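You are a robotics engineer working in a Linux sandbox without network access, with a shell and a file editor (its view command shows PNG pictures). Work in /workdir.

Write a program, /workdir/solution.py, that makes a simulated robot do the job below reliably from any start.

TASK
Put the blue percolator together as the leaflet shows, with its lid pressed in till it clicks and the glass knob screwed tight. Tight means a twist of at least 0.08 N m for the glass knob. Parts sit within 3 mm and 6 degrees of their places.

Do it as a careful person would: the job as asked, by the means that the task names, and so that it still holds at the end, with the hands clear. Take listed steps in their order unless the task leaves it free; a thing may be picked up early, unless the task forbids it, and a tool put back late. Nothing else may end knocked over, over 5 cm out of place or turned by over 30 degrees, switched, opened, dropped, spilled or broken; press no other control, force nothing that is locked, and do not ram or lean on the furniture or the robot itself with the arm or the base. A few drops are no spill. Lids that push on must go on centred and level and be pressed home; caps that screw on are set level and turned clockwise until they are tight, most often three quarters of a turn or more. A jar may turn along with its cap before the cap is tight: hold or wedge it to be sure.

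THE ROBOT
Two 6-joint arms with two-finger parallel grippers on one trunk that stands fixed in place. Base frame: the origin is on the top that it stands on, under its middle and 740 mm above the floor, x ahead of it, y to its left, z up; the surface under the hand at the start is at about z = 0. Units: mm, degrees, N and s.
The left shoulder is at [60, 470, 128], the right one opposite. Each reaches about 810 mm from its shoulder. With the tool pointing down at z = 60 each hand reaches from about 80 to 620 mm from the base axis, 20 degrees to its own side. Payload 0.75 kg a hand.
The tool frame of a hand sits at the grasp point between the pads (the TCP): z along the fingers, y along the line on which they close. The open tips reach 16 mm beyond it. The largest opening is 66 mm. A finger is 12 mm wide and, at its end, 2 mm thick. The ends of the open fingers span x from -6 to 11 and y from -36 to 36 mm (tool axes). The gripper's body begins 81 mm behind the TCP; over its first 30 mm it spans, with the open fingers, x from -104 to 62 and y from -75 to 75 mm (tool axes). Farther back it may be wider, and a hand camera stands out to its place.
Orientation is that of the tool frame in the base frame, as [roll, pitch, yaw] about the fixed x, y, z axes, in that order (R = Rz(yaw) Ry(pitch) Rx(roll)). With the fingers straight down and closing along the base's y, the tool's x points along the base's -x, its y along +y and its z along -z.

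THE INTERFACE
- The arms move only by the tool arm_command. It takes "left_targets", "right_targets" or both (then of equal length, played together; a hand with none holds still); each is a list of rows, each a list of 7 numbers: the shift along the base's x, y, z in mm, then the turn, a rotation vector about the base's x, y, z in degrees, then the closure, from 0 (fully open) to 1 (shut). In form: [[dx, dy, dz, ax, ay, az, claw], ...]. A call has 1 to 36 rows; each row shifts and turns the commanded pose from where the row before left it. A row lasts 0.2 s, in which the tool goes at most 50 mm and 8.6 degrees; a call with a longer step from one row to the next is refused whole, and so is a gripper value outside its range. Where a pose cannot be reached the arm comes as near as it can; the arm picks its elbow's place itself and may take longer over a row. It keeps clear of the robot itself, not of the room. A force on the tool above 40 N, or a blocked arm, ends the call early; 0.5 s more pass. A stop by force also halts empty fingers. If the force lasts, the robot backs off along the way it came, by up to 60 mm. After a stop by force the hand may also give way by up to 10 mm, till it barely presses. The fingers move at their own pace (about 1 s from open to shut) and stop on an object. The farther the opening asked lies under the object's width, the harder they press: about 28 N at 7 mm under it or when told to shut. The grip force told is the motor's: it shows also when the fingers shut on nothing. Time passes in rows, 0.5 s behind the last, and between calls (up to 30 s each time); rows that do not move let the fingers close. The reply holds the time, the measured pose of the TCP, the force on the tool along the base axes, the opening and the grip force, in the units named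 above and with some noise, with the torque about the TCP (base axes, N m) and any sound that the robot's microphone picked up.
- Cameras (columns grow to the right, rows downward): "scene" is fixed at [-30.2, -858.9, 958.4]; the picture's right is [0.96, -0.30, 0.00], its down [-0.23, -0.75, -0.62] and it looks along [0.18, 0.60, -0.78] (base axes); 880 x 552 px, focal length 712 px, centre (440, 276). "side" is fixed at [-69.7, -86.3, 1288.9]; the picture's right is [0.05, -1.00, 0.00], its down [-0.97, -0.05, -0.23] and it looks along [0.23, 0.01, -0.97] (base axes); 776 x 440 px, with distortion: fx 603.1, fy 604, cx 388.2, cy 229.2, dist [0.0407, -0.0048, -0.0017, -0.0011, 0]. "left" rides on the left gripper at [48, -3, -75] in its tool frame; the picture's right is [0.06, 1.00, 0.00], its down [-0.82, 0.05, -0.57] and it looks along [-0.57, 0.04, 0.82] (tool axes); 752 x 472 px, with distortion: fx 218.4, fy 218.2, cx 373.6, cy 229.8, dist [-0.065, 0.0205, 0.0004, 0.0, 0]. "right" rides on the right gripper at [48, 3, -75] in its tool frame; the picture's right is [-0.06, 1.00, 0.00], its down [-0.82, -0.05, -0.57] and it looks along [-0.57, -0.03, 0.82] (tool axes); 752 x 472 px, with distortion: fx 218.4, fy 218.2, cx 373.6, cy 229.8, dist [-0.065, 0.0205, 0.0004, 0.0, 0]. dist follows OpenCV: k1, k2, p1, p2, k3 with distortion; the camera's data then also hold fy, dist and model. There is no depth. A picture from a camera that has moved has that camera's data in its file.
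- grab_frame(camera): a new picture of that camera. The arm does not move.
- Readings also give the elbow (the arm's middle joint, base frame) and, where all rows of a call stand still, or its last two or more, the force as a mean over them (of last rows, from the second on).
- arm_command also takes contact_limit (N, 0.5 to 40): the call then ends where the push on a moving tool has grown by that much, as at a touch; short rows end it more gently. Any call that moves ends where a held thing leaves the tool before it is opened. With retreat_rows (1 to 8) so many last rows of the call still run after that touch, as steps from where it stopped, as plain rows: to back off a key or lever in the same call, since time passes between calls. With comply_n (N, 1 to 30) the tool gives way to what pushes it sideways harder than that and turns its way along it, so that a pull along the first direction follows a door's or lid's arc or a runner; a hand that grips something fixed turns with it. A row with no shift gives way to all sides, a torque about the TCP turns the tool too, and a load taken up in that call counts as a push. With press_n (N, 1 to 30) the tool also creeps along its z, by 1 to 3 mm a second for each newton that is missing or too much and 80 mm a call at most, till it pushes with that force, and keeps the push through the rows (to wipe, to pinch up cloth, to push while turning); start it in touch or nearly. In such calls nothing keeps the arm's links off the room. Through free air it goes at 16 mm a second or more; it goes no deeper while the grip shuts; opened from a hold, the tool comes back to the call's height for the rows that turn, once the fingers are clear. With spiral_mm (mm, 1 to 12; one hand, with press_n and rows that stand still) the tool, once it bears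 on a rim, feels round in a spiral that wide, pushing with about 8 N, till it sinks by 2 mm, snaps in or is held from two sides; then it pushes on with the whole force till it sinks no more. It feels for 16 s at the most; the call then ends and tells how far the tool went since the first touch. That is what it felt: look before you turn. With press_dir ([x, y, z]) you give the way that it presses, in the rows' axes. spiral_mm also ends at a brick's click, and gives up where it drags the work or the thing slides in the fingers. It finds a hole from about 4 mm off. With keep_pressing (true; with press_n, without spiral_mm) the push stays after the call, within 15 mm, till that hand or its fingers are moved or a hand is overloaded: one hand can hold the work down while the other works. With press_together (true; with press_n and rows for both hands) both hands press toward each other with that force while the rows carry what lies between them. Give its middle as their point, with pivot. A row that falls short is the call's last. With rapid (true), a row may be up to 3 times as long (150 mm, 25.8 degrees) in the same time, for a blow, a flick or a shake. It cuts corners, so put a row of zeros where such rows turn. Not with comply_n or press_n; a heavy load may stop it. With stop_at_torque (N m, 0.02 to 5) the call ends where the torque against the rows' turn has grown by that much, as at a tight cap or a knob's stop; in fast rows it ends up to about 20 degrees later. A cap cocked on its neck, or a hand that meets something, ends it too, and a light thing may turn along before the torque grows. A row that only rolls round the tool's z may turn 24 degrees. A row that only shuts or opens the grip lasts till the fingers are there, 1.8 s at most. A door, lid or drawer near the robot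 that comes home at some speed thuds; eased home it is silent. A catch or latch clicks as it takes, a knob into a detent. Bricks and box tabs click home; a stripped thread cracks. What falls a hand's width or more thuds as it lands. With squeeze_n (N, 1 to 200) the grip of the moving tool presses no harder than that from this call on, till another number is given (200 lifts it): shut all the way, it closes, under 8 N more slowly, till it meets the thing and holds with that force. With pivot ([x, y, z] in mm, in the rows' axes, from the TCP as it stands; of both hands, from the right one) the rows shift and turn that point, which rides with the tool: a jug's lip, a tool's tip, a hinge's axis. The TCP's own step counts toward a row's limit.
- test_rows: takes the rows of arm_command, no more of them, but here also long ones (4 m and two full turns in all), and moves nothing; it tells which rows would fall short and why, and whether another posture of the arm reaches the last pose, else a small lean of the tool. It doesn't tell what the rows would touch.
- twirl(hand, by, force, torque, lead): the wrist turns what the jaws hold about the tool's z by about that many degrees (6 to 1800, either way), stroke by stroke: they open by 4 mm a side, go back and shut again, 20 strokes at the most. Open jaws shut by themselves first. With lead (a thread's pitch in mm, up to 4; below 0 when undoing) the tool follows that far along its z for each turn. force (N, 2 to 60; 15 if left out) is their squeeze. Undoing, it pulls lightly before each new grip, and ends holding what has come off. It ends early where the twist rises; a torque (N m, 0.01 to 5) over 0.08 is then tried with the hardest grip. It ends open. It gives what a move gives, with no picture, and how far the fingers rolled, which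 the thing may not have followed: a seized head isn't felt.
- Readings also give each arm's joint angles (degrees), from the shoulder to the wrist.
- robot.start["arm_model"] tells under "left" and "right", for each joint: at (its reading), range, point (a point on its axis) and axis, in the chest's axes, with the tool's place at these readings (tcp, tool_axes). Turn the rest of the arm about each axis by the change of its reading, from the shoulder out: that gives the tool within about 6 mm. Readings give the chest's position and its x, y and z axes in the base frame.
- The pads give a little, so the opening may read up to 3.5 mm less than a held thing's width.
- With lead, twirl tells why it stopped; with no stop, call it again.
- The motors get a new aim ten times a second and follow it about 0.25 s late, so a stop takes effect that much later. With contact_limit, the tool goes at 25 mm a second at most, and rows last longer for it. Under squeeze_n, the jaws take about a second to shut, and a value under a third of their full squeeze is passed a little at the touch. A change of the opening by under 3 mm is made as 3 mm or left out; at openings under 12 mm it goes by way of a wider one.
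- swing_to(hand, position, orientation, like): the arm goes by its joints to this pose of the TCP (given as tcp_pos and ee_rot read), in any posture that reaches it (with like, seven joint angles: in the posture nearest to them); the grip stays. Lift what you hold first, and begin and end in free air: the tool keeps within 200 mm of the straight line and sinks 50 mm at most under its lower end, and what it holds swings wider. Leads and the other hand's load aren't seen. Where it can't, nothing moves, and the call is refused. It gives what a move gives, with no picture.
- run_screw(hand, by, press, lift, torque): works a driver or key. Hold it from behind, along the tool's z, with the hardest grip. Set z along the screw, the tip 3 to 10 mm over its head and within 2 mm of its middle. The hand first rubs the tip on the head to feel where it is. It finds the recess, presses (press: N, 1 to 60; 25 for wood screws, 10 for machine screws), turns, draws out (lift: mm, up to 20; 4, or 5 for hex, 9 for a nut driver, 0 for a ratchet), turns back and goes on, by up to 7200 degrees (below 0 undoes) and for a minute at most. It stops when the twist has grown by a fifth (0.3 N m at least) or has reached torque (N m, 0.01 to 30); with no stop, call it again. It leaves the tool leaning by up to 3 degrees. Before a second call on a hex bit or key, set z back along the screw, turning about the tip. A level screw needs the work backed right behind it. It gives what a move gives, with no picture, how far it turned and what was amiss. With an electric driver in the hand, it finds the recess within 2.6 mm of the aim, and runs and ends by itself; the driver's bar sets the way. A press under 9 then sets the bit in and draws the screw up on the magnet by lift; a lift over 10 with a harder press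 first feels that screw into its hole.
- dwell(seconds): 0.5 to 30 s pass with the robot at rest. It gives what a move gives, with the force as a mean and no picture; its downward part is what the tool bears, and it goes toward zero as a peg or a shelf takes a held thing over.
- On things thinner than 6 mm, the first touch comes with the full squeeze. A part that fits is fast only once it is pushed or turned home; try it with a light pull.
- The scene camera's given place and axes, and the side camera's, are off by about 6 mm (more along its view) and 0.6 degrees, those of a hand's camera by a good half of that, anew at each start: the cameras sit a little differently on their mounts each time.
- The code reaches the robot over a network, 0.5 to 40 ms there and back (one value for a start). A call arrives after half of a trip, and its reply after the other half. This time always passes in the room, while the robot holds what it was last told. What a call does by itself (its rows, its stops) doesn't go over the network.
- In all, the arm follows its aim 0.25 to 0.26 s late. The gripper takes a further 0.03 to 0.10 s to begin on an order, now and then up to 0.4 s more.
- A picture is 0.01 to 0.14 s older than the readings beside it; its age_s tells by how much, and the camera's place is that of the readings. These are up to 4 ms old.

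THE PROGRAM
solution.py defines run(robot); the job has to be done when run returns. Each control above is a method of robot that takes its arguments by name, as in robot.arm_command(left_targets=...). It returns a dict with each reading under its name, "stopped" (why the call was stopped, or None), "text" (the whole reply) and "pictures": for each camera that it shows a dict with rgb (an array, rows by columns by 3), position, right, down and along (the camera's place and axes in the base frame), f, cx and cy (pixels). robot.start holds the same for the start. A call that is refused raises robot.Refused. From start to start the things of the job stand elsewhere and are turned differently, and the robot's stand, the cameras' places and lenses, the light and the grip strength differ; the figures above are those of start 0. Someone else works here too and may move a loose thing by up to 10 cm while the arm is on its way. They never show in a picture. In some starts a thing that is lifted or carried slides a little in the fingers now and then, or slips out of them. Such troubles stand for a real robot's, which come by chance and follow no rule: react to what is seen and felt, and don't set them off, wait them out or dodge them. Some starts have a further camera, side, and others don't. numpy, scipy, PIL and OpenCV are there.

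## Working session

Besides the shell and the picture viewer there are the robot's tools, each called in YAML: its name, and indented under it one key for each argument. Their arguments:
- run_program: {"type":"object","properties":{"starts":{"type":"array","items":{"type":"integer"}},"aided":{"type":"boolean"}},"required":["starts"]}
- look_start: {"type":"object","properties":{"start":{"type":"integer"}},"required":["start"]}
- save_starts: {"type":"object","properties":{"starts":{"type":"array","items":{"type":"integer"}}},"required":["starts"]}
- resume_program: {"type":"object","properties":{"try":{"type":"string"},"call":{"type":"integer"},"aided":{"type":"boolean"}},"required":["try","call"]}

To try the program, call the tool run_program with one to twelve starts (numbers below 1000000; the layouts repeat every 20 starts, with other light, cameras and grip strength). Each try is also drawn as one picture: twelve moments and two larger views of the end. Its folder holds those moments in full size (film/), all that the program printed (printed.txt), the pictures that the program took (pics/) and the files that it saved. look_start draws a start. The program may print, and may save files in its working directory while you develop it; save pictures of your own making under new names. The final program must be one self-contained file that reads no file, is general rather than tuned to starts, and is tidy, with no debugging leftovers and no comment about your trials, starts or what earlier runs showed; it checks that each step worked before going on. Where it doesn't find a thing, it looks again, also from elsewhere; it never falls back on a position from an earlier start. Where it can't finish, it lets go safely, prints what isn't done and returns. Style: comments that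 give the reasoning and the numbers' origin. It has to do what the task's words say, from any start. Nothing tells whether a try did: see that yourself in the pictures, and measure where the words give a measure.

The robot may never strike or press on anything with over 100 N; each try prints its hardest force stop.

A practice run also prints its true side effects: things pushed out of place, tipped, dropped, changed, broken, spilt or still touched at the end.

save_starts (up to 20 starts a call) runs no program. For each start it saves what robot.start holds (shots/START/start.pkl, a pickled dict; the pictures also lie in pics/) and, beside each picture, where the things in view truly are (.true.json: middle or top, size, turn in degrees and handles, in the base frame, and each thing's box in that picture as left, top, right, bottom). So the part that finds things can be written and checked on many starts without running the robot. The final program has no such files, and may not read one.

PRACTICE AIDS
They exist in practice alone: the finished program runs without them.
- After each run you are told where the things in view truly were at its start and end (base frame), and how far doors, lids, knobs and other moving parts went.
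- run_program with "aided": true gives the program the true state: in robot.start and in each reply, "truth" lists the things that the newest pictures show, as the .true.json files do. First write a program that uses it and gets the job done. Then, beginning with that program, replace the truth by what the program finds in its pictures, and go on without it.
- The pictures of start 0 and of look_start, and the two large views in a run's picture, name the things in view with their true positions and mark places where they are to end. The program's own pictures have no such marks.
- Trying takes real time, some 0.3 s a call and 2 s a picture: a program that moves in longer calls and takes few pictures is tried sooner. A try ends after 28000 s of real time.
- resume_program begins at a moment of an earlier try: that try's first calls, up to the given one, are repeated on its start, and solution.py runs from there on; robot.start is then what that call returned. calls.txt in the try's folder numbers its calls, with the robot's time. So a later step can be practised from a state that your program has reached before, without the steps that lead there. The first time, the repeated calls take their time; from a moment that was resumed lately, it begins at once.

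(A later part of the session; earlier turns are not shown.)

```bash
cd /workdir && cat src/a_base.py src/c_arm.py
```

```text
"""Puts the blue percolator together: stem, basket, spreader plate, lid, glass knob.

The bores of basket and plate clear the stem by about half a millimetre, while the arms'
readings are off by millimetres and degrees. So every picture of a hand camera is matched
with the outlines of the round parts, and one Kalman filter learns from the matches both
where the parts are and how each arm's readings err. All moves are aimed with what it learnt.

Units: mm, degrees, N. A pose is a 4 x 4 matrix, in the base frame unless said otherwise.
"""
import itertools
from collections import namedtuple

import cv2
import numpy as np


class Setback(Exception):
    """A step went wrong in a way that may be put right."""


class Failed(Exception):
    """The job can't be finished."""


# ---------------------------------------------------------------- geometry

UP = np.array([0.0, 0.0, 1.0])
norm = np.linalg.norm


def turn(v):
    """The matrix of a rotation vector."""
    return cv2.Rodrigues(np.radians(np.array(v, float)))[0]


def turn_of(R):
    """The rotation vector of a matrix (cv2.Rodrigues rounds small turns to zero)."""
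    v = np.array([R[2, 1] - R[1, 2], R[0, 2] - R[2, 0], R[1, 0] - R[0, 1]]) / 2
    sin, cos = norm(v), (np.trace(R) - 1) / 2
    if cos < -0.99:
        return np.degrees(cv2.Rodrigues(np.ascontiguousarray(R))[0].ravel())
    return np.degrees(v * (np.arctan2(sin, cos) / sin if sin > 1e-12 else 1.0))


def pose(place=(0, 0, 0), R=None):
    T = np.eye(4)
    T[:3, 3] = place
    if R is not None:
        T[:3, :3] = R
    return T


def nudged(T, d):
    """T shifted by d[:3] and turned about its own origin by d[3:], both in the outer axes."""
    return pose(T[:3, 3] + d[:3], turn(d[3:]) @ T[:3, :3])


def gap_between(A, B):
    """The d for which nudged(A, d) is B."""
    return np.r_[B[:3, 3] - A[:3, 3], turn_of(B[:3, :3] @ A[:3, :3].T)]


def shifted(T, x=0.0, y=0.0, z=0.0):
    return pose(T[:3, 3] + [x, y, z], T[:3, :3])


def inverse(T):
    return pose(-T[:3, 3] @ T[:3, :3], T[:3, :3].T)


def carried(T, points):
    return np.asarray(points, float) @ T[:3, :3].T + T[:3, 3]


def way(heading):
    return np.array([np.cos(np.radians(heading)), np.sin(np.radians(heading)), 0.0])


def heading_of(v):
    return float(np.degrees(np.arctan2(v[1], v[0])))


def lean_of(T):
    """How far the z axis of T is from pointing up."""
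    return float(np.degrees(np.arccos(np.clip(T[2, 2], -1, 1))))


def downward(heading, tilt=0.0):
    """The tool pointing down, its camera looking along heading; tilt swings the fingers ahead."""
    return turn([0, 0, heading]) @ turn([0, -tilt, 0]) @ np.diag([-1.0, 1.0, -1.0])


def nearest_rotation(M):
    u, _, v = np.linalg.svd(M)
    return u @ v


# ---------------------------------------------------------------- the parts

class Shape:
    """A part that is round about its z axis, with its foot at z = 0.

    profile: its section as (r, z) corners; rings: the corners that show as sharp edges;
    flanks: stretches of the section whose silhouette shows. Of glass, only the silhouette does.
    """

    def __init__(self, profile, rings, flanks=(), glass=False):
        self.profile = np.array(profile, float)
        self.rings, self.flanks, self.glass = rings, flanks, glass
        self.radius, self.height = self.profile.max(0)

    def outline(self, eye):
        """Points and tangents of the edges that are seen from eye (all in the part's frame)."""
        points, tangents = [], []
        for r, z in self.rings:
            a = np.linspace(0, 2 * np.pi, int(20 + 1.4 * r), endpoint=False)
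            points.append(np.c_[r * np.cos(a), r * np.sin(a), np.full(len(a), z)])
            tangents.append(np.c_[-np.sin(a), np.cos(a), np.zeros(len(a))])
        for (r0, z0), (r1, z1) in self.flanks:
            slope = (r1 - r0) / (z1 - z0)
            grazing = (r0 + slope * (eye[2] - z0)) / max(np.hypot(eye[0], eye[1]), 1e-6)
            z = np.linspace(z0, z1, int(4 + (z1 - z0) / 5))[1:-1]
            r = r0 + slope * (z - z0)
            for sign in (1, -1) if abs(grazing) < 0.97 else ():
                a = np.arctan2(eye[1], eye[0]) + sign * np.arccos(grazing)
                points.append(np.c_[r * np.cos(a), r * np.sin(a), z])
                tangents.append(np.tile([slope * np.cos(a), slope * np.sin(a), 1], (len(z), 1)))
        points, tangents = np.vstack(points), np.vstack(tangents)
        seen = ~self.hides(points, eye)
        if self.glass:
            seen &= ~self.hides(points, 2 * points - eye)
        return points[seen], tangents[seen]

    def hides(self, points, eye, swell=-0.05):
        """Which points lie behind this part's surface, taken swell mm wider, as seen from eye."""
        length = norm(eye - points, axis=1)
        x, y, z = points.T
        dx, dy, dz = (eye - points).T / length
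        hit = np.zeros(len(points), bool)
        with np.errstate(divide="ignore", invalid="ignore"):
            for (r0, z0), (r1, z1) in zip(self.profile, self.profile[1:]):
                if z0 == z1:
                    t = (z0 - z) / dz
                    r = np.hypot(x + t * dx, y + t * dy)
                    hit |= (t > 0.8) & (t < length) & (r > min(r0, r1)) & (r < max(r0, r1) + swell)
                    continue
                slope = (r1 - r0) / (z1 - z0)
                r, dr = r0 + swell + slope * (z - z0), slope * dz
                a, b, c = dx * dx + dy * dy - dr * dr, x * dx + y * dy - r * dr, x * x + y * y - r * r
                root = np.sqrt(b * b - a * c)
                for t in ((-b - root) / a, (-b + root) / a):
                    hit |= (t > 0.8) & (t < length) & ((z + t * dz - z0) * (z + t * dz - z1) < 0)
        return hit


# Overall sizes are the parts' own; the other figures were measured in close pictures.
SHAPES = {
    "pot": Shape([(0, 0), (55, 0), (55, 4), (47.5, 135), (43.8, 135), (51, 4), (0, 4)],
                 [(55, 4), (47.6, 135), (43.8, 135)], [((55, 4), (47.5, 128))]),
    "stem": Shape([(0, 0), (25.2, 0), (25.2, 3.6), (4.2, 16), (4.2, 69), (9, 69), (9, 72.2), (4.2, 72.2),
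                   (4.2, 131), (2.2, 135), (0, 135)],
                  [(25.2, 3.6), (9, 72.2), (4.2, 131), (2.2, 135)], [((4.2, 18), (4.2, 68)), ((4.2, 76), (4.2, 131))]),
    "basket": Shape([(4.8, 0), (30, 0), (30, 44.6), (29, 45), (27.4, 45), (27.4, 2), (7.5, 2), (7.5, 40),
                     (4.8, 40), (4.8, 0)],
                    [(30, 0), (30, 44.6), (27.4, 45), (7.5, 40), (4.8, 40)], [((30, 0), (30, 44))]),
    "plate": Shape([(4.7, 0), (27, 0), (27, 5.5), (30.9, 5.5), (30.9, 7.4), (9.9, 7.8), (9.9, 18.2),
                    (4.7, 18.2), (4.7, 0)],
                   [(30.9, 7.4), (9.9, 7.8), (9.9, 18.2), (4.7, 18.2)]),
    "lid": Shape([(0, 0), (43.3, 0), (43.3, 6), (48.4, 6), (48.4, 7.8), (16.9, 20), (16.9, 28),
                  (11.75, 28), (11.75, 18)],
                 [(48.4, 7.8), (16.9, 28), (11.75, 28)]),
    "knob": Shape([(0, 0), (10.5, 0), (10.5, 7), (16.5, 10), (16.5, 20), (10, 30), (0, 30)],
                  [(10.5, 0), (16.5, 10), (16.5, 20), (10, 30)],
                  [((16.5, 10), (16.5, 20)), ((16.5, 20), (10, 30))], glass=True),
}


class Fingers:
    """The two fingers in the tool frame, measured in the hand cameras' pictures."""

    # Straight edges of one finger's silhouette: from, to, number of points. y counts from the pad.
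    EDGES = [((5.0, 0.0, 16.55), (0.6, -0.05, 16.5), 5),
             ((-2.05, 0.28, 13.0), (-23.6, 6.25, -46.1), 24),
             ((9.56, 3.54, 13.1), (14.9, 14.9, -13.6), 16)]
    # Corners of two hulls that cover a finger in the picture: its blade and its root.
    HULLS = [[(10.3, 0, 16.5), (-0.8, 0, 16.5), (9, 2.5, 16.5), (-27, 7, -53), (19, 24, -34),
              (20, 5, -40), (-20, 24, -60)],
             [(24, 5, -38), (22, 30, -37), (22, 90, -37), (30, 90, -70), (-27, 7, -53), (-5, 7, -90),
              (-5, 90, -90)]]

    def __init__(self, gap):
        self.sides = [lambda p, s=s: (np.array(p, float) + [0, gap / 2, 0]) * [1, s, 1] for s in (1, -1)]

    def outline(self, eye):
        lines = [(side(a), side(b), n) for side in self.sides for a, b, n in self.EDGES]
        return (np.vstack([np.linspace(a, b, n) for a, b, n in lines]),
                np.vstack([np.tile(b - a, (n, 1)) for a, b, n in lines]))

    def hulls(self):
        return [side(hull) for side in self.sides for hull in self.HULLS]


# ---------------------------------------------------------------- the arms' kinematics

# From robot.start["arm_model"]: the shoulders, the elbow's offset and the links' lengths.
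SHOULDER = {"left": np.array([60.0, 470.0, 128.0]), "right": np.array([60.0, -470.0, 128.0])}
ELBOW_OFFSET, UPPER_ARM, FOREARM, HAND = 59.55, 300.0, 300.0, 199.8
FULL_STRETCH = 604.0
# The joints' ranges; the wrist's are narrowed, so that it never flips over.
LOWEST, HIGHEST = np.array([-170, -100, 2, -85, 10, -166]), np.array([170, 70, 176, 85, 126, 166])

# What the readings miss, as standard deviations: the joints' zeros (the wrist's err most), the
# shoulder's place and tilt, three link lengths, three sags, the camera's place and turn on its mount.
ARM_ERRORS = np.array([1.0, 1.0, 1.2, 2.5, 1.8, 2.5, 2.0, 2.0, 2.0, 0.6, 0.6, 1.0, 1.0, 0.8,
                       0.5, 0.4, 0.3, 3.5, 3.0, 4.0, 0.3, 0.3, 0.3])
MOUNT = slice(17, 23)


def joints_for(side, tool):
    """The six joint angles, elbow up, that put the tool there."""
    wrist = stretch_of(side, tool)
    upper, span = np.hypot(ELBOW_OFFSET, UPPER_ARM), norm(wrist)
    crook = np.arctan2(ELBOW_OFFSET, UPPER_ARM)
    bend = np.arccos(np.clip((span**2 - upper**2 - FOREARM**2) / (2 * upper * FOREARM), -1, 1))
    rise = np.arccos(np.clip((span**2 + upper**2 - FOREARM**2) / (2 * span * upper), -1, 1))
    q = np.degrees([np.arctan2(wrist[1], wrist[0]),
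                    np.arctan2(np.hypot(*wrist[:2]), wrist[2]) - rise - crook, bend + crook])
    M = (turn([0, 0, q[0]]) @ turn([0, q[1] + q[2], 0])).T @ tool[:3, :3]
    return np.r_[q, np.degrees([np.arctan2(M[1, 2], M[0, 2]), np.arccos(np.clip(M[2, 2], -1, 1)),
                                np.arctan2(M[2, 1], -M[2, 0])])]


def tool_at(side, q, e=np.zeros(len(ARM_ERRORS))):
    """The tool's pose at joint angles q, for an arm with the errors e."""
    upper, fore, hand = np.sin(np.radians([q[1] + 11, q[1] + q[2], q[1] + q[2] + q[4]]))
    q = q + e[:6] + [0, e[14] * (upper + fore), e[15] * fore, 0, e[16] * hand, 0]
    R = turn([e[9], e[10], 0]) @ turn([0, 0, q[0]]) @ turn([0, q[1], 0])
    place = SHOULDER[side] + e[6:9] + R @ [ELBOW_OFFSET, 0, UPPER_ARM + e[11]]
    R = R @ turn([0, q[2], 0])
    place = place + R[:, 2] * (FOREARM + e[12])
    R = R @ turn([0, 0, q[3]]) @ turn([0, q[4], 0]) @ turn([0, 0, q[5]])
    return pose(place + R[:, 2] * (HAND + e[13]), R)


def stretch_of(side, tool):
    """From the shoulder to the wrist."""
    return tool[:3, 3] - HAND * tool[:3, 2] - SHOULDER[side]


def in_reach(side, tool):
    """Whether the arm gets there, with enough to spare for its errors."""
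    q = joints_for(side, tool)
    return norm(stretch_of(side, tool)) < FULL_STRETCH - 14 and all((LOWEST + 5 < q) & (q < HIGHEST - 5))


def reachable(side, tool, spare):
    """The pose itself, or else one near it that is so many degrees and millimetres inside the limits."""
    out = stretch_of(side, tool)
    tool = shifted(tool, *out * min(0.0, (FULL_STRETCH - spare) / norm(out) - 1))
    q = joints_for(side, tool)
    inside = np.clip(q, LOWEST + spare, HIGHEST - spare)
    return tool if (inside == q).all() else tool_at(side, inside)


def read_pose(reply, side):
    roll, pitch, yaw = reply[side + "_ee_rot"]
    return pose(reply[side + "_tcp_pos"], turn([0, 0, yaw]) @ turn([0, pitch, 0]) @ turn([roll, 0, 0]))


# ---------------------------------------------------------------- moving an arm

OPEN = 66.0
STIFFNESS = 1.7  # N for each millimetre that the aim lies below what the tool bears on


class Arm:
    """Moves one tool to true poses, making up for the arm's errors and for its joints' friction.

    The rows move the `aim`; when the tool comes from above, it trails the aim by `lead`.
    `drag` is the upward force that friction alone shows while the tool sinks.
    """

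    def __init__(self, robot, side, world):
        self.robot, self.side, self.world = robot, side, world
        self.mounts = [inverse(read_pose(robot.start, side)) @ camera_pose(robot.start["pictures"][side])]
        self.clicked = False
        self.take(robot.start)
        self.aim, self.lead, self.drag, self.claw = self.read, np.zeros(6), 0.0, 1 - self.gap / OPEN

    def take(self, reply):
        self.read, self.gap = read_pose(reply, self.side), reply[self.side + "_finger_gap"]
        self.force, self.torque = reply[self.side + "_ft_force"][2], reply[self.side + "_wrist_torque"][2]
        self.clicked |= any(word in str(reply.get("heard")) for word in ("snap", "click"))

    @property
    def tool(self):
        """The tool's true pose, as far as it is known."""
        return self.world.true_tool(self.side, self.read)

    def send(self, aims):
        """Takes the aim through these poses, in rows just inside their limits."""
        rows, aims = [], [reachable(self.side, aim, 1.2) for aim in aims]
        for last, this in zip([self.aim] + aims, aims):
            step = gap_between(last, this)
            count = int(max(norm(step[:3]) / 45, norm(step[3:]) / 8.4)) + 1
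            rows += [[*map(float, step / count), float(self.claw)]] * count
        for first in range(0, len(rows), 36):
            reply = self.robot.arm_command(**{self.side + "_targets": rows[first:first + 36]})
            self.take(reply)
            if reply["stopped"] or "out of reach" in reply["text"]:
                self.aim = self.read  # the robot then counts on from where it got to
                raise Setback("the %s arm stopped: %s" % (self.side, reply["stopped"] or "out of reach"))
        self.aim = aims[-1]

    def grip(self, gap):
        """Sets the fingers; 0 shuts them on a part with the full squeeze."""
        self.claw = 1 - min(gap, OPEN) / OPEN
        self.send([self.aim] * 3)

    def follow(self, tools):
        """A long move through these true poses, the last of which lies below the one before."""
        self.send([nudged(self.world.reading_for(self.side, T), self.lead) for T in tools])
        self.lead += 0.5 * (gap_between(self.read, self.aim) - self.lead)

    def move(self, tools):
        """A short move, counted from where the aim is: friction may leave it short, but never too long."""
        self.send([nudged(self.aim, gap_between(self.read, self.world.reading_for(self.side, T))) for T in tools])

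    def rise(self, height):
        """Straight up; a second push makes up for what turning the friction round took."""
        goal = shifted(self.tool, z=height)
        for _ in range(3):
            left = goal[2, 3] - self.tool[2, 3]
            if left > 4:
                self.move([shifted(goal, z=-z) for z in np.linspace(left, 0, int(left / 15) + 2)[1:]])

    def miss(self, goal, point):
        """From where this point of the tool is to where it should be."""
        return carried(goal, point) - carried(self.tool, point)

    def push_aim(self, shift, twist, point):
        """Shifts the aim, and turns it about this point of the tool."""
        lever = self.aim[:3, :3] @ point
        self.send([nudged(self.aim, np.r_[shift + lever - turn(twist) @ lever, twist])])

    def sideways(self, miss, within):
        """The correction of a level miss. Outward and across, different joints stick, so each is
        left alone once it is near enough, and else gets at least 0.5 mm, to get through the backlash."""
        out = way(joints_for(self.side, self.read)[0])
        parts = [(axis, miss @ axis) for axis in (out, np.cross(UP, out))]
        return sum((axis * np.sign(m) * np.clip(0.8 * abs(m), 0.5, 6) for axis, m in parts if abs(m) > within),
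                   np.zeros(3))

    def approach(self, goal, point, within):
        """Sinks through free air to the goal, which shows the drag, and there corrects until this
        point of the tool is near its place and the tool's lean is right."""
        self.drag, tries = 3.0, 0
        # The joints stick and then jump by up to a millimetre, so trying for long gains nothing.
        while tries < 10:
            miss, twist = self.miss(goal, point), gap_between(self.tool, goal)[3:]
            shift = self.sideways(miss, within) + UP * max(0.8 * miss[2], -4) * (not -1.5 < miss[2] < 2.5)
            twist *= 0.8 * (abs(twist) > [0.9, 0.9, 3])
            if not shift.any() and not twist.any():
                return
            self.push_aim(shift, twist, point)
            self.drag = max(self.drag, self.force)
            tries += 0.3 if norm(miss) > 4 else 1
        if norm(self.miss(goal, point)[:2]) > within + 2 or abs(self.miss(goal, point)[2]) > 5:
            raise Setback("the %s hand doesn't get to its place" % self.side)

    def lower(self, goal, point, step, within, force=4.5, until=lambda: False):
        """Sinks toward the goal in steps, staying over it. False if something bore this force first."""
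        waited, travel = 0, 40 - self.miss(goal, point)[2]
        while (left := -self.miss(goal, point)[2]) > 0.7 and not until():
            miss = self.miss(goal, point)
            waited = waited + 1 if norm(miss[:2]) > 2 * within + 0.2 and waited < 4 else 0
            sink = 0.0 if waited else min(step, max(0.8 * left, 1.0))
            self.push_aim(self.sideways(miss, within) - UP * sink, np.zeros(3), point)
            travel -= sink
            # Readings over 40 N would stop the arm.
            if self.force > min(self.drag + force, 36) or travel < 0:
                return False
            if left + self.miss(goal, point)[2] > 0.8 * step:  # it sank freely: the drag follows the posture
                self.drag += np.clip(self.force - self.drag, -0.2, 0.5)
        return True

    def ease(self):
        """Takes back the push, so that the hand doesn't drop when the fingers open."""
        self.send([shifted(self.aim, z=max(0.0, self.force - self.drag) / STIFFNESS)])

    def shoot(self):
        """A picture of the hand's camera, taken at rest."""
        self.send([self.aim])
        picture = self.robot.grab_frame(camera=self.side)["pictures"][self.side]
        # Where the readings put the camera on the tool is noisy by 0.1 mm; the mean is not.
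        self.mounts.append(inverse(self.read) @ camera_pose(picture))
        mean = np.mean(self.mounts, axis=0)
        return Shot(picture, self.side, pose(mean[:3, 3], nearest_rotation(mean[:3, :3])), self.gap)
```

```bash
cd /workdir && cat src/d_plan.py
```

```text
# ---------------------------------------------------------------- finding a way

TIP = np.array([4.5, 0.0, 16.5])  # the middle between the fingertips' ends, tool frame
PARK = {side: pose([300, place[1], 330], downward(0)) for side, place in SHOULDER.items()}


def hand_points(gap):
    """Points on the hand, tool frame: the fingers, the box that the task gives, the wrist."""
    fingers = [(x, side * (gap / 2 + y), z) for side in (1, -1) for x, y, z in
               [(0, 2, 16), (10, 2, 16), (-6, 3, 0), (12, 9, 0), (-13, 5, -20), (16, 18, -20),
                (-22, 7, -45), (22, 28, -40), (-27, 25, -65), (28, 30, -65)]]
    body = [(x, y, z) for x in np.linspace(-104, 62, 8) for y in np.linspace(-75, 75, 7)
            for z in (-81, -125) if z == -81 or x in (-104, 62) or abs(y) == 75]
    wrist = [(*(45 * way(a)[:2]), z) for a in range(0, 360, 45) for z in (-160, -200, -235)]
    return np.array(fingers + body + wrist + [(60, -20, -62), (60, 20, -62)], float)


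def part_points(name, T):
    """Points on a part that stands at T."""
    corners = [(r, z) for r, z in SHAPES[name].profile if r > 0.6 * SHAPES[name].radius]
    return carried(T, [(*(r * way(a)[:2]), z) for r, z in corners for a in range(0, 360, 30)])


class Room:
    """What is in the way: upright cylinders, rods, and the leaflet on its stand."""

    def __init__(self, world, but=()):
        # The camera mast and the arms' bases, measured in pictures.
        self.posts = [(0, 0, 50, 45), (0, 0, 35, 100)]
        for x, y, _ in SHOULDER.values():
            self.posts += [(x, y, 105, 20), (x, y, 60, 165), (x - 130, y, 75, 70)]
        self.rods = [(np.array([0, 0, 90.0]), np.array([-160, 0, 560.0]), 22)]
        self.leaflet = world.leaflet
        for name in world.anchor:
            if name in but or world.holder[name]:
                continue
            T, shape = world.where(name), SHAPES[name]
            if name == "stem":
                self.rods.append((T[:3, 3], carried(T, UP * shape.height), 12))
            top = carried(T, UP * (16 if name == "stem" else shape.height))[2]
            self.posts.append((T[0, 3], T[1, 3], shape.radius, top))
            if name == "pot":  # handle and spout stand out to 98 mm; all round, while their side is unknown
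                for heading in world.handles:
                    self.posts += [(*(T[:2, 3] + r * way(heading)[:2]), 14, top) for r in (66, 87)]

    def clearance(self, points):
        """The distance of each point from the nearest thing."""
        x, y, z = np.moveaxis(points, -1, 0)
        room = []
        for px, py, radius, top in self.posts:
            out, over = np.hypot(x - px, y - py) - radius, z - top
            room.append(np.where((out > 0) & (over > 0), np.hypot(out, over), np.maximum(out, over)))
        for a, b, radius in self.rods:
            along = np.clip((points - a) @ (b - a) / norm(b - a) ** 2, 0, 1)
            room.append(norm(points - a - along[..., None] * (b - a), axis=-1) - radius)
        if self.leaflet is not None:
            u, v, w = np.moveaxis(carried(inverse(self.leaflet), points), -1, 0)
            room.append(np.max([abs(u) - 210, 0.454 * w - 0.891 * (v + 96), w - 265,
                                0.21 * w + 0.978 * (v - 96)], axis=0))
        return np.min(room, axis=0)

    def around(self, tools, points):
        """The least clearance of these points of the tool, at each of its poses."""
        return self.clearance(np.array([carried(T, points) for T in tools])).min(1)


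def polar(side, tool):
    """A tool pose as bearing and distance from the shoulder, height, heading off the bearing, and the rest."""
    out = tool[:3, 3] - SHOULDER[side]
    bearing, heading = heading_of(out), heading_of(tool[:3, 1]) - 90
    return np.r_[bearing, norm(out[:2]), tool[2, 3], (heading - bearing + 180) % 360 - 180,
                 turn_of(turn([0, 0, -heading]) @ tool[:3, :3] @ downward(0))]


def from_polar(side, p):
    return pose([*(SHOULDER[side] + p[1] * way(p[0]))[:2], p[2]],
                turn([0, 0, p[0] + p[3]]) @ turn(p[4:]) @ downward(0))


def route(side, start, goal, room, points):
    """The best of some ways up, round the shoulder and down: short, and 40 mm clear if it can be."""
    a, b = polar(side, start), polar(side, shifted(goal, z=15))
    far = max(norm(goal[:3, 3] - start[:3, 3]) / 30, abs(b[0] + b[3] - a[0] - a[3]) / 8, 1)
    low, ways = max(a[2], b[2]), []
    for height in [low] + [z for z in (130, 180, 230, 290, 340) if z > low + 20]:
        for bulge in (0, -70, 70, -140):
            steps = [a + np.eye(7)[2] * rise for rise in np.arange(30, height - a[2] + 15, 30)]
            for t in np.linspace(0, 1, int(far) + 2)[1:]:
                p = a + t * (b - a)
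                steps.append(np.r_[p[0], p[1] + bulge * np.sin(np.pi * t), height, p[3:]])
            steps += [b + np.eye(7)[2] * rise for rise in np.arange(30, height - b[2] - 15, 30)[::-1]]
            tools = [reachable(side, from_polar(side, p), 5) for p in steps] + [goal]
            clear = room.around(tools, points)
            length = norm(np.diff([T[:3, 3] for T in [start] + tools], axis=0), axis=1).sum()
            ways.append((length + (np.maximum(0, 40 - clear) ** 2).sum(), clear.min(), tools))
            if clear.min() > 40:
                break
        if clear.min() > 40:
            break
    _, least, tools = min(ways, key=lambda w: w[0])
    if least < min(0, room.around([start, goal], points).min()) - 3:
        raise Setback("no clear way for the %s hand" % side)
    return tools


# How each part is taken: the fingertips' height on it, the gap that then reads, the opening (the
# basket is taken by its inner tube), the most that the tool may tilt before a finger fouls the
# part or the pot, how far aside it is held for a look past it, and its foot's height in the pot.
Grip = namedtuple("Grip", "tip width opening tilt aside seat")
GRIPS = {"stem": Grip(122, 7.6, 36, 24, 0, 4), "basket": Grip(29.5, 13.6, 25, 12, 42, 76),
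         "plate": Grip(10.5, 19.0, 44, 18, 42, 116), "lid": Grip(22.5, 33.2, 58, 18, 45, 129),
         "knob": Grip(14, 31.8, 60, 18, 32, 155.5)}
MOUTH = {"stem": ("pot", 135), "basket": ("stem", 135), "plate": ("stem", 135), "lid": ("pot", 135),
         "knob": ("lid", 28)}  # the part that each goes into or over, and the height on it
KNOB_STOPS = [(-8, 0), (30, 0)]  # the knob is turned from its seat up to where the hand swings back
HOVER, NEAR = 65, 15  # heights of the fingertips over a part's top, for the two looks before a grasp


def hold_for(name, tilt):
    """A part's pose in the tool frame once it is grasped; a tilt dips one corner of the fingertips."""
    R = downward(0, tilt)
    return inverse(pose((GRIPS[name].tip + 5 * abs(np.sin(np.radians(tilt)))) * UP - R @ TIP, R))


def tool_for(hold, place, heading):
    """The tool's pose at which a part, held so, stands upright at this place."""
    R = downward(heading)
    axis = R @ hold[:3, 2]
    across = np.cross(axis, UP)
    R = turn(across / max(norm(across), 1e-9) * np.degrees(np.arctan2(norm(across), axis[2]))) @ R
    return pose(place - R @ hold[:3, 3], R)


def clearance_at(room, side, name, hold, place, heading, stops):
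    """The hand's least clearance with the part at these (up, ahead) from the place; -1 out of reach."""
    tools = [tool_for(hold, place + up * UP + ahead * way(heading), heading) for up, ahead in stops]
    if not all(in_reach(side, T) for T in tools):
        return -1.0
    return room.around(tools, hand_points(GRIPS[name].opening)).min()


def stance(room, side, name, hold, place, stops):
    """The cost and the heading of the best stance at a place: facing outward, and 25 mm clear."""
    best, out = (np.inf, None), place - SHOULDER[side]
    for off in sorted(range(-135, 136, 15), key=abs) if norm(out[:2]) < 660 else ():
        if abs(off) / 12 < best[0]:
            clear = clearance_at(room, side, name, hold, place, heading_of(out) + off, stops)
            cost = abs(off) / 12 + max(0, 25 - clear) ** 2 / 6
            if clear > 3 and cost < best[0]:
                best = (cost, heading_of(out) + off)
    return best


def stance_on_top(room, side, name, hold, place):
    """The stance for taking a part from the top, or for putting it there."""
    over = SHAPES[name].height - GRIPS[name].tip
    return stance(room, side, name, hold, place, [(0, 0), (over + NEAR, 0), (over + HOVER, 0)])


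def knob_stroke(room, side, hold, place):
    """The longest run of headings, clockwise, through which the hand can turn the knob at this place."""
    bearing, runs = heading_of(place - SHOULDER[side]), [[]]
    for off in range(150, -151, -10):
        if clearance_at(room, side, "knob", hold, place, bearing + off, KNOB_STOPS) > 12:
            runs[-1].append(bearing + off)
        else:
            runs.append([])
    return max(runs, key=len)


def stance_at_pot(world, side, name, hold):
    """The stance for putting a part in. The knob's is the start of a stroke, with the tool upright."""
    room = Room(world, but=world.together("pot"))
    base, height = MOUTH[name]
    mouth = carried(world.where(base), height * UP)
    if name == "knob":
        stroke = knob_stroke(room, side, hold, mouth)
        return (8 - len(stroke) / 4, stroke[0]) if len(stroke) > 7 and hold[2, 2] < -0.99 else (np.inf, None)
    return stance(room, side, name, hold, mouth, [(35, GRIPS[name].aside), (GRIPS[name].seat - mouth[2], 0)])


def free_spots(room, name):
    """Places well inside the top's edges where a part can stand with room round it."""
    spots = np.array([(x, y, 0.0) for x in range(-40, 461, 30) for y in range(-330, 331, 30)])
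    return spots[room.clearance(spots + 3 * UP) > SHAPES[name].radius + 35]


def plan(world, name):
    """The arm and the tilt to take a part with, and where to put it down (None: in the pot).

    Often no arm reaches both the part and the pot; then it goes by way of the top between the arms.
    """
    room, most = Room(world, but=[name]), GRIPS[name].tilt
    means = list(itertools.product(SHOULDER, (0, most / 2, most, -most / 2, -most)))
    holds = [hold_for(name, tilt) for _, tilt in means]
    leg = np.array([25 + abs(tilt) for _, tilt in means])  # the cost of carrying the part once

    def costs(place):
        return np.array([stance_on_top(room, side, name, hold, place)[0] for (side, _), hold in zip(means, holds)])
    first = costs(world.where(name)[:3, 3]) + leg
    last = np.array([stance_at_pot(world, side, name, hold)[0] for (side, _), hold in zip(means, holds)])
    best = (min(first + last), means[np.argmin(first + last)], None)
    if best[0] > 2 * min(leg):
        spots = free_spots(room, name)
        table = np.array([costs(spot) for spot in spots])
        onward = (table + leg + last).min(1)
        onward = np.minimum(onward, (table + leg + (table + onward[:, None]).min(0)).min(1))
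        # Of equally good spots, the one with the most room.
        total = first + table + (onward + 100 / room.clearance(spots + 3 * UP))[:, None]
        spot, how = np.unravel_index(total.argmin(), total.shape)
        if total.min() < best[0]:
            best = (total.min(), means[how], spots[spot])
    if not np.isfinite(best[0]):
        raise Failed("no arm can bring the %s to the pot" % name)
    return *best[1], best[2]
```

```bash
cd /workdir && cat src/f_job.py
```

```text
# ---------------------------------------------------------------- the job

def high_views(**stops):
    """Poses 320 mm up, from their bearing and distance from the shoulder and their heading off the bearing."""
    return [(side, from_polar(side, np.r_[bearing, distance, 320, off, 0, 0, 0]))
            for side in stops for bearing, distance, off in stops[side]]


# The first views show nearly all that the arms reach twice; the others look from elsewhere.
FIRST_VIEWS = high_views(
    left=[(-30, 230, -40), (-30, 370, 40), (-75, 420, -40), (-60, 230, -40), (-90, 230, 40)],
    right=[(-45, 230, -40), (-15, 230, -40), (30, 230, 0), (30, 230, 40), (45, 370, 40), (90, 230, 40)])
MORE_VIEWS = high_views(
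    left=[(-15, 370, -40), (-45, 400, 0), (-75, 230, -40), (-105, 330, 0)],
    right=[(-60, 300, -40), (15, 230, -40), (15, 360, 0), (45, 230, 40), (90, 380, 0)])

# Doubts about a part in the tool frame: just after a grasp, from one look to the next, after a slide.
GRASPED = np.array([1.2, 0.5, 1.2, 1.5, 2.0, 0.1])
CREEP = np.array([0.4, 0.05, 0.4, 0.3, 0.8, 0.0])
SLID = np.array([3.0, 0.3, 4.0, 2.0, 7.0, 0.0])
SEATED = np.array([0.8, 0.8, 1.0, 0.7, 0.7, 0.1])  # the play of a part in its seat

PITCH = 4.0  # the knob's travel in a turn
PRESS = 6.0  # N on the knob: it keeps the pot from turning along, and is half of what slides the fingers
TIGHT = 0.15  # N m over the free-running torque: the 0.08 asked for, and twice the reading's noise


class Job:
    def __init__(self, robot):
        self.world = World()
        self.arms = {side: Arm(robot, side, self.world) for side in SHOULDER}
        self.placed = {}  # the parts that are in or on the pot, with their heights
        self.done = []  # those of them that need nothing more
        self.turns = []  # the angle and the torque of each step by which the knob was turned
        self.doubts = []  # what a check left open
        self.lost_at = {}  # where parts were before they went missing

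    # ------------------------------------------------------------ going about and looking

    def held(self, arm):
        return next((name for name, side in self.world.holder.items() if side == arm.side), None)

    def body(self, arm):
        """Points on a hand and on what it holds, tool frame."""
        name = self.held(arm)
        return np.vstack([hand_points(arm.gap)] + ([part_points(name, self.world.where(name))] if name else []))

    def travel(self, arm, goal):
        """Takes a hand to a pose, with the other one out of the way."""
        for other in self.arms.values():
            if other is not arm:
                self.park(other)
        self.go(arm, goal)

    def go(self, arm, goal):
        arm.follow(route(arm.side, arm.tool, goal, Room(self.world), self.body(arm)))

    def park(self, arm):
        if norm(gap_between(arm.tool, PARK[arm.side])) > 45:
            self.go(arm, PARK[arm.side])

    def look(self, arm, fingers=False):
        """Takes a picture and learns from it; the shot's `seen` names the parts that it confirmed."""
        world, shot, held = self.world, arm.shoot(), self.held(arm)
        if fingers and not held:  # they show where the camera sits on the hand
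            found = world.match(shot, "tool")
            if found.share > 0.6:
                world.accept(found)
        world.mask_fingers(shot)
        tint(world, shot)
        shot.seen = set()
        if held:
            for doubt in (CREEP, SLID):
                world.doubt([held], doubt)
                if confirm(world, shot, held):
                    shot.seen.add(held)
                    break
        far = {name: norm(world.seen_from(shot, name)[:3, 3]) for name in world.anchor if not world.holder[name]}
        shot.seen |= {name for name in sorted(far, key=far.get) if far[name] < 550 and confirm(world, shot, name)}
        return shot

    def sight(self, arm, name, fingers=False):
        """Looks at a part, and makes sure that it still is where it was."""
        world, shot = self.world, self.look(arm, fingers)
        lot = world.together(name)
        if shot.seen & set(lot):
            return
        world.doubt(lot, [6, 6, 0, 0, 0, 0])
        world.doubt([arm.side], ARM_ERRORS / 5)
        if [part for part in lot if confirm(world, shot, part)]:
            return
        self.lost_at[name] = world.where(name)[:3, 3]
        for part in lot:
            world.forget(part)
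        self.recognise([shot], [name])
        raise Setback("the %s isn't where it was" % name)

    def recognise(self, shots, names):
        """Enters those of these parts that the shots show."""
        world = self.world
        for name in names:
            if name not in world.anchor and identify(world, shots, name) and name == "pot":
                world.handles = range(0, 360, 20)
                for inner in self.placed:
                    if inner in ("lid", "knob") or "lid" not in self.placed:
                        self.seat(inner)
        if "pot" in world.anchor and len(world.handles) > 2 and len(shots) > 3:
            handle = find_handle(world, shots)
            world.handles = [handle, handle + 180]

    def view_from(self, side, tool):
        """A list with the shot from this pose; it is empty if what the hand holds is in the way of going there."""
        arm = self.arms[side]
        if Room(self.world).around([tool], self.body(arm))[0] < 25:
            return []
        self.travel(arm, tool)
        return [self.look(arm, fingers=True)]

    def survey(self, views):
        """Looks over the whole top, and enters all that stands on it."""
        world = self.world
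        shots = [shot for view in views for shot in self.view_from(*view)]
        loose = [name for name in DISCS if name not in self.placed and not world.holder.get(name)]
        for name in set(loose[1:]) - set().union(*(shot.seen for shot in shots)):
            if views is FIRST_VIEWS:
                world.forget(name)
        self.recognise(shots, [name for name in loose if name in ("pot", "lid")])
        if world.leaflet is None:
            world.leaflet = find_leaflet(world, shots)
        self.recognise(shots, loose)

    def seek(self, name, place):
        """Looks for a part from the views that best show where it last was, a free hand's first."""
        def unfitness(view):
            side, tool = view
            return norm(carried(tool, [-90, 0, 0])[:2] - place[:2]) + 120 * bool(self.held(self.arms[side]))
        shots = []
        for view in sorted(FIRST_VIEWS + MORE_VIEWS, key=unfitness)[:5]:
            if name not in self.world.anchor:
                shots += self.view_from(*view)
                self.recognise(shots[-2:], [name])

    def find(self, name):
        """Makes sure that a part's place is known."""
        if name in self.lost_at:
            self.seek(name, self.lost_at.pop(name))
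        for views in (FIRST_VIEWS, MORE_VIEWS, FIRST_VIEWS):
            if name not in self.world.anchor:
                self.survey(views)
        if name not in self.world.anchor:
            raise Failed("can't find the " + name)

    # ------------------------------------------------------------ taking and leaving a part

    def grasp(self, arm, name, hold, heading):
        """From just over a part, closes the fingers on it."""
        world, over = self.world, SHAPES[name].height - GRIPS[name].tip

        def at(up):
            return tool_for(hold, world.where(name)[:3, 3] + up * UP, heading)
        arm.approach(at(over + 5), TIP, 0.8)
        if not arm.lower(at(4), TIP, 6, 0.9) or not arm.lower(at(0.3), TIP, 2, 0.7):
            if -arm.miss(at(0), TIP)[2] > 2.5:
                raise Setback("the fingers met something above the %s" % name)
        self.look(arm)
        if norm(arm.miss(at(0), TIP)[:2]) > 4:
            raise Setback("the %s isn't between the fingers" % name)
        arm.grip(0)
        if abs(arm.gap - GRIPS[name].width) > 2.5:
            raise Setback("the fingers closed to %.0f mm, which isn't the %s" % (arm.gap, name))
        taken = inverse(arm.tool) @ world.where(name)
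        taken[1, 3] = -taken[1, 2] * GRIPS[name].tip  # the fingers draw it to their middle
        world.put(name, taken, GRASPED, holder=arm.side)

    def pick(self, arm, name, tilt):
        world, hold, over = self.world, hold_for(name, tilt), SHAPES[name].height - GRIPS[name].tip
        planned = world.where(name)[:3, 3]
        heading = stance_on_top(Room(world, but=[name]), arm.side, name, hold, planned)[1]
        arm.grip(GRIPS[name].opening)
        self.travel(arm, tool_for(hold, planned + (over + HOVER) * UP, heading))
        self.sight(arm, name, fingers=True)
        arm.move([tool_for(hold, world.where(name)[:3, 3] + (over + up) * UP, heading) for up in (HOVER - 15, NEAR)])
        self.sight(arm, name)
        self.grasp(arm, name, hold, heading)
        arm.rise(35)
        self.check_hold(arm, name)
        self.look(arm)

    def check_hold(self, arm, name):
        if arm.gap < GRIPS[name].width - 5:
            raise Setback("the %s has left the fingers" % name)

    def let_go(self, arm, name):
        """Opens the fingers and draws them up until they are over the part."""
        arm.ease()
        self.world.put(name, arm.tool @ self.world.where(name), [2, 2, 2, 1, 1, 0.1])
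        arm.grip(GRIPS[name].opening if name != "stem" else 24)
        arm.rise(SHAPES[name].height - GRIPS[name].tip + NEAR + 5)

    def put_down(self, arm, name, spot):
        """Stands the held part on the top, at this spot or else at the nearest free one."""
        world, room = self.world, Room(self.world)
        spots = sorted(free_spots(room, name), key=lambda s: norm(s - arm.tool[:3, 3]))
        for spot in ([] if spot is None else [spot]) + spots:
            heading = stance_on_top(room, arm.side, name, world.where(name), spot)[1]
            if heading is not None and room.clearance(spot + 3 * UP) > SHAPES[name].radius + 25:
                break
        else:
            raise Failed("there is no room to put the %s down" % name)

        def at(up):
            return tool_for(world.where(name), spot + up * UP, heading)
        self.travel(arm, at(30))
        self.look(arm)
        self.check_hold(arm, name)
        foot = world.where(name)[:3, 3]
        arm.approach(at(12), foot, 2.0)
        arm.lower(at(-12), foot, 2.0, 2.0, force=3.5)
        self.let_go(arm, name)
        world.put(name, pose(world.where(name)[:3, 3] * [1, 1, 0]), STANDING * [3, 3, 1, 1, 1, 1])
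        self.sight(arm, name)

    # ------------------------------------------------------------ putting a part in

    def seat(self, name, doubt=SEATED):
        """Enters a placed part as sitting on the pot's axis."""
        self.world.put(name, pose([*self.world.where("pot")[:2, 3], self.placed[name]]), doubt, on="pot")

    def height(self, arm, name):
        """How high the held part's foot is."""
        return (arm.tool @ self.world.where(name))[2, 3]

    def draw_out(self, arm, name, why):
        """Lifts the held part back over its mouth, for another try."""
        base, height = MOUTH[name]
        arm.rise(max(0.0, carried(self.world.where(base), height * UP)[2] - self.height(arm, name)) + 20)
        self.world.doubt(self.world.together("pot"), [2, 2, 0, 0, 0, 0])
        raise Setback("the %s %s" % (name, why))

    def fit(self, arm, name, heading):
        """Brings the held part over its mouth, lines it up by two looks, and lowers it until it bears."""
        world, grip, (base, height) = self.world, GRIPS[name], MOUTH[name]

        def over(up, ahead=0.0):
            mouth = carried(world.where(base), height * UP)
            return tool_for(world.where(name), mouth + up * UP + ahead * way(heading), heading)

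        def seated(up):
            return tool_for(world.where(name), np.r_[world.where("pot")[:2, 3], grip.seat + up], heading)
        # The part hides what is right under it, so the first look is taken from beside the mouth.
        self.travel(arm, over(26, grip.aside))
        self.check_hold(arm, name)
        self.sight(arm, "pot")
        arm.move([over(26), over(20)])
        arm.approach(over(10), world.where(name)[:3, 3], 1.5)
        self.look(arm)
        self.check_hold(arm, name)
        foot = world.where(name)[:3, 3]
        arm.approach(over(4), foot, 1.0 if name == "stem" else 0.5)
        sunk = True
        if name == "stem":  # it has 18 mm of room in the mouth, but a narrow well to find in the floor
            sunk = arm.lower(seated(24), foot, 15, 1.5)
            if sunk:
                self.look(arm)
                foot = world.where(name)[:3, 3]
                arm.approach(seated(12), foot, 0.6)
        elif name in ("basket", "plate"):
            sunk = arm.lower(over(-7), foot, 2, 0.35) and arm.lower(seated(5), foot, 6, 0.8)
        if sunk:
            arm.lower(seated(-7), foot, 2, 0.5)
        above = self.height(arm, name) - grip.seat
        if above > (7 if name == "stem" else 3.5):  # pictures tell the thin stem's height poorly
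            self.draw_out(arm, name, "stuck %.0f mm above its seat" % above)
        if name == "lid":
            self.press_home(arm, seated(-20), foot)
        self.placed[name] = grip.seat
        if name != "knob":
            self.leave(arm, name, heading)

    def leave(self, arm, name, heading):
        """Lets go of a seated part, and looks whether it is within 3 mm and 6 degrees, less a margin."""
        world, hold = self.world, self.world.where(name)
        self.let_go(arm, name)
        if name in ("lid", "knob"):  # pressing and turning shift the light pot a little
            world.doubt(world.together("pot"), [2, 2, 0, 0, 0, 0])
        if name == "lid":
            for hidden in ("stem", "basket", "plate"):
                world.forget(hidden)
        self.seat(name, 2.5 * SEATED)
        self.look(arm)
        off = inverse(world.where("pot")) @ world.where(name)
        if norm(off[:2, 3]) > 2.5 or lean_of(off) > 4.5:
            if name not in ("lid", "knob"):
                self.grasp(arm, name, hold, heading)
                del self.placed[name]
                self.draw_out(arm, name, "sat askew")
            self.doubts.append("the %s doesn't look right in its seat" % name)
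        self.done.append(name)

    def press_home(self, arm, goal, foot):
        """Pushes the lid until it clicks; a push fit takes up to 25 N."""
        for _ in range(3):
            arm.lower(goal, foot, 1.5, 0.7, force=31, until=lambda: arm.clicked)
            if arm.clicked:
                return
            arm.ease()
        self.doubts.append("the lid's click wasn't heard")

    def screw(self):
        """One stroke on the knob, which sits on its thread: from a fresh grip as far round as the wrist goes."""
        world, hold = self.world, hold_for("knob", 0)
        if sum(step for step, _ in self.turns) > 1100:  # three times what the thread takes
            raise Failed("the knob doesn't get tight")
        if not world.holder["knob"]:
            stances = {side: stance_at_pot(world, side, "knob", hold) for side in self.arms}
            side = min(stances, key=lambda s: stances[s][0])
            arm, heading = self.arms[side], stances[side][1]
            if heading is None:
                raise Failed("no arm can turn the knob")
            over = SHAPES["knob"].height - GRIPS["knob"].tip + NEAR
            arm.grip(GRIPS["knob"].opening)
            self.travel(arm, tool_for(hold, world.where("knob")[:3, 3] + (over + 5) * UP, heading))
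            self.sight(arm, "pot")
            self.grasp(arm, "knob", hold, heading)
            arm.lower(shifted(arm.tool, z=-10), TIP, 2, 1.0, force=PRESS)
        arm = self.arms[world.holder["knob"]]
        room, place = Room(world, but=SHAPES), (arm.tool @ world.where("knob"))[:3, 3]
        heading = last = heading_of(arm.tool[:3, 1]) - 90
        while clearance_at(room, arm.side, "knob", hold, place, last - 10, KNOB_STOPS) > 8:
            last -= 10
        tight = self.twist(arm, heading, last)
        self.placed["knob"] = self.height(arm, "knob")
        if tight:
            return self.leave(arm, "knob", last)
        self.let_go(arm, "knob")
        world.doubt(world.together("pot"), [1.5, 1.5, 0, 0, 0, 0])
        self.seat("knob")

    def twist(self, arm, heading, last):
        """One stroke about the knob's own axis, pressing lightly; True once the knob is tight.

        The first steps, in which the thread runs free, show how much of the torque is the wrist's friction.
        """
        world, hold = self.world, self.world.where("knob")
        foot, place = hold[:3, 3], (arm.tool @ hold)[:3, 3]
        rise = 0.0
        while heading > last + 1:
            # From snug to 0.3 N m, where the pot begins to turn along, is only some 30 degrees.
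            step = min(5.0 if rise > 0.045 else 15.0, heading - last)
            place[2] = self.height(arm, "knob")
            fix = arm.sideways(place - carried(arm.tool, foot), 0.9)
            fix[2] = -np.clip((arm.drag + PRESS - arm.force) / STIFFNESS / 2, -0.8, 1.5) - PITCH * step / 360
            parts = np.linspace(0, 1, int(step / 4) + 2)
            arc = [world.reading_for(arm.side, tool_for(hold, place, heading - k * step)) for k in parts]
            arm.send([nudged(arm.aim, gap_between(arc[0], T) + k * np.r_[fix, 0, 0, 0])
                      for k, T in zip(parts[1:], arc[1:])])
            heading -= step
            self.turns.append((step, arm.torque))
            torques = np.array(self.turns)[:, 1]
            rises = torques - np.median(torques[:10])
            rise = rises[-1]
            # A torque that stays up for eight steps without growing is that of the pot turning along.
            if rise > TIGHT or len(rises) > 12 and rises[-8:].min() > 0.06 and rises[-8:].mean() > 0.1:
                return True
        return False

    # ------------------------------------------------------------ the whole

    def recover(self):
        """After a setback: gives up what has left the fingers, and draws the hands up."""
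        for arm in self.arms.values():
            name = self.held(arm)
            if name in self.placed:
                self.let_go(arm, name)
                self.seat(name)
            elif name and arm.gap < GRIPS[name].width - 5:
                self.world.forget(name)
                self.lost_at[name] = arm.tool[:3, 3]
            if not self.held(arm) and arm.claw == 1:
                arm.grip(arm.gap + 10)
            if arm.tool[2, 3] < 200:
                arm.rise(min(70.0, 210 - arm.tool[2, 3]))

    def advance(self, name):
        """Takes a part one leg further: to a spot on the top, into its seat, or one stroke down its thread."""
        world, spot = self.world, None
        self.find("pot")
        if name in self.placed:
            return self.screw() if name == "knob" else self.done.append(name)
        self.find(name)
        if not world.holder[name]:
            side, tilt, spot = plan(world, name)
            self.pick(self.arms[side], name, tilt)
        arm = self.arms[world.holder[name]]
        heading = stance_at_pot(world, arm.side, name, world.where(name))[1]
        if spot is None and heading is not None:
            self.fit(arm, name, heading)
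        else:
            self.put_down(arm, name, spot)

    def add(self, name):
        """Gets one part into its place, starting afresh from what is known after each setback."""
        setbacks, shaken = 0, False
        for arm in self.arms.values():
            arm.clicked = False
        while name not in self.done:
            try:
                if shaken:
                    self.recover()
                shaken = False
                self.advance(name)
            except Setback as what:
                print("Setback: %s." % what)
                setbacks, shaken = setbacks + 1, True
                if setbacks > 8:
                    raise Failed("too many setbacks with the " + name) from what

    def finish(self, arm):
        """Puts down what the hand still holds, and takes it out of the way."""
        for _ in range(3):
            try:
                if name := self.held(arm):
                    self.recover()
                    if self.held(arm):
                        self.put_down(arm, name, None)
                return self.park(arm)
            except (Setback, Failed) as what:
                print("Setback: %s." % what)


def run(robot):
    job = Job(robot)
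    try:
        for name in GRIPS:
            job.add(name)
    except (Failed, robot.Refused) as why:
        print("Stopped: %s." % why)
    for arm in job.arms.values():
        job.finish(arm)
    left = ["the %s isn't in place" % name for name in GRIPS if name not in job.done] + job.doubts
    print("Not done: %s." % "; ".join(left) if left else "The percolator is put together.")
```

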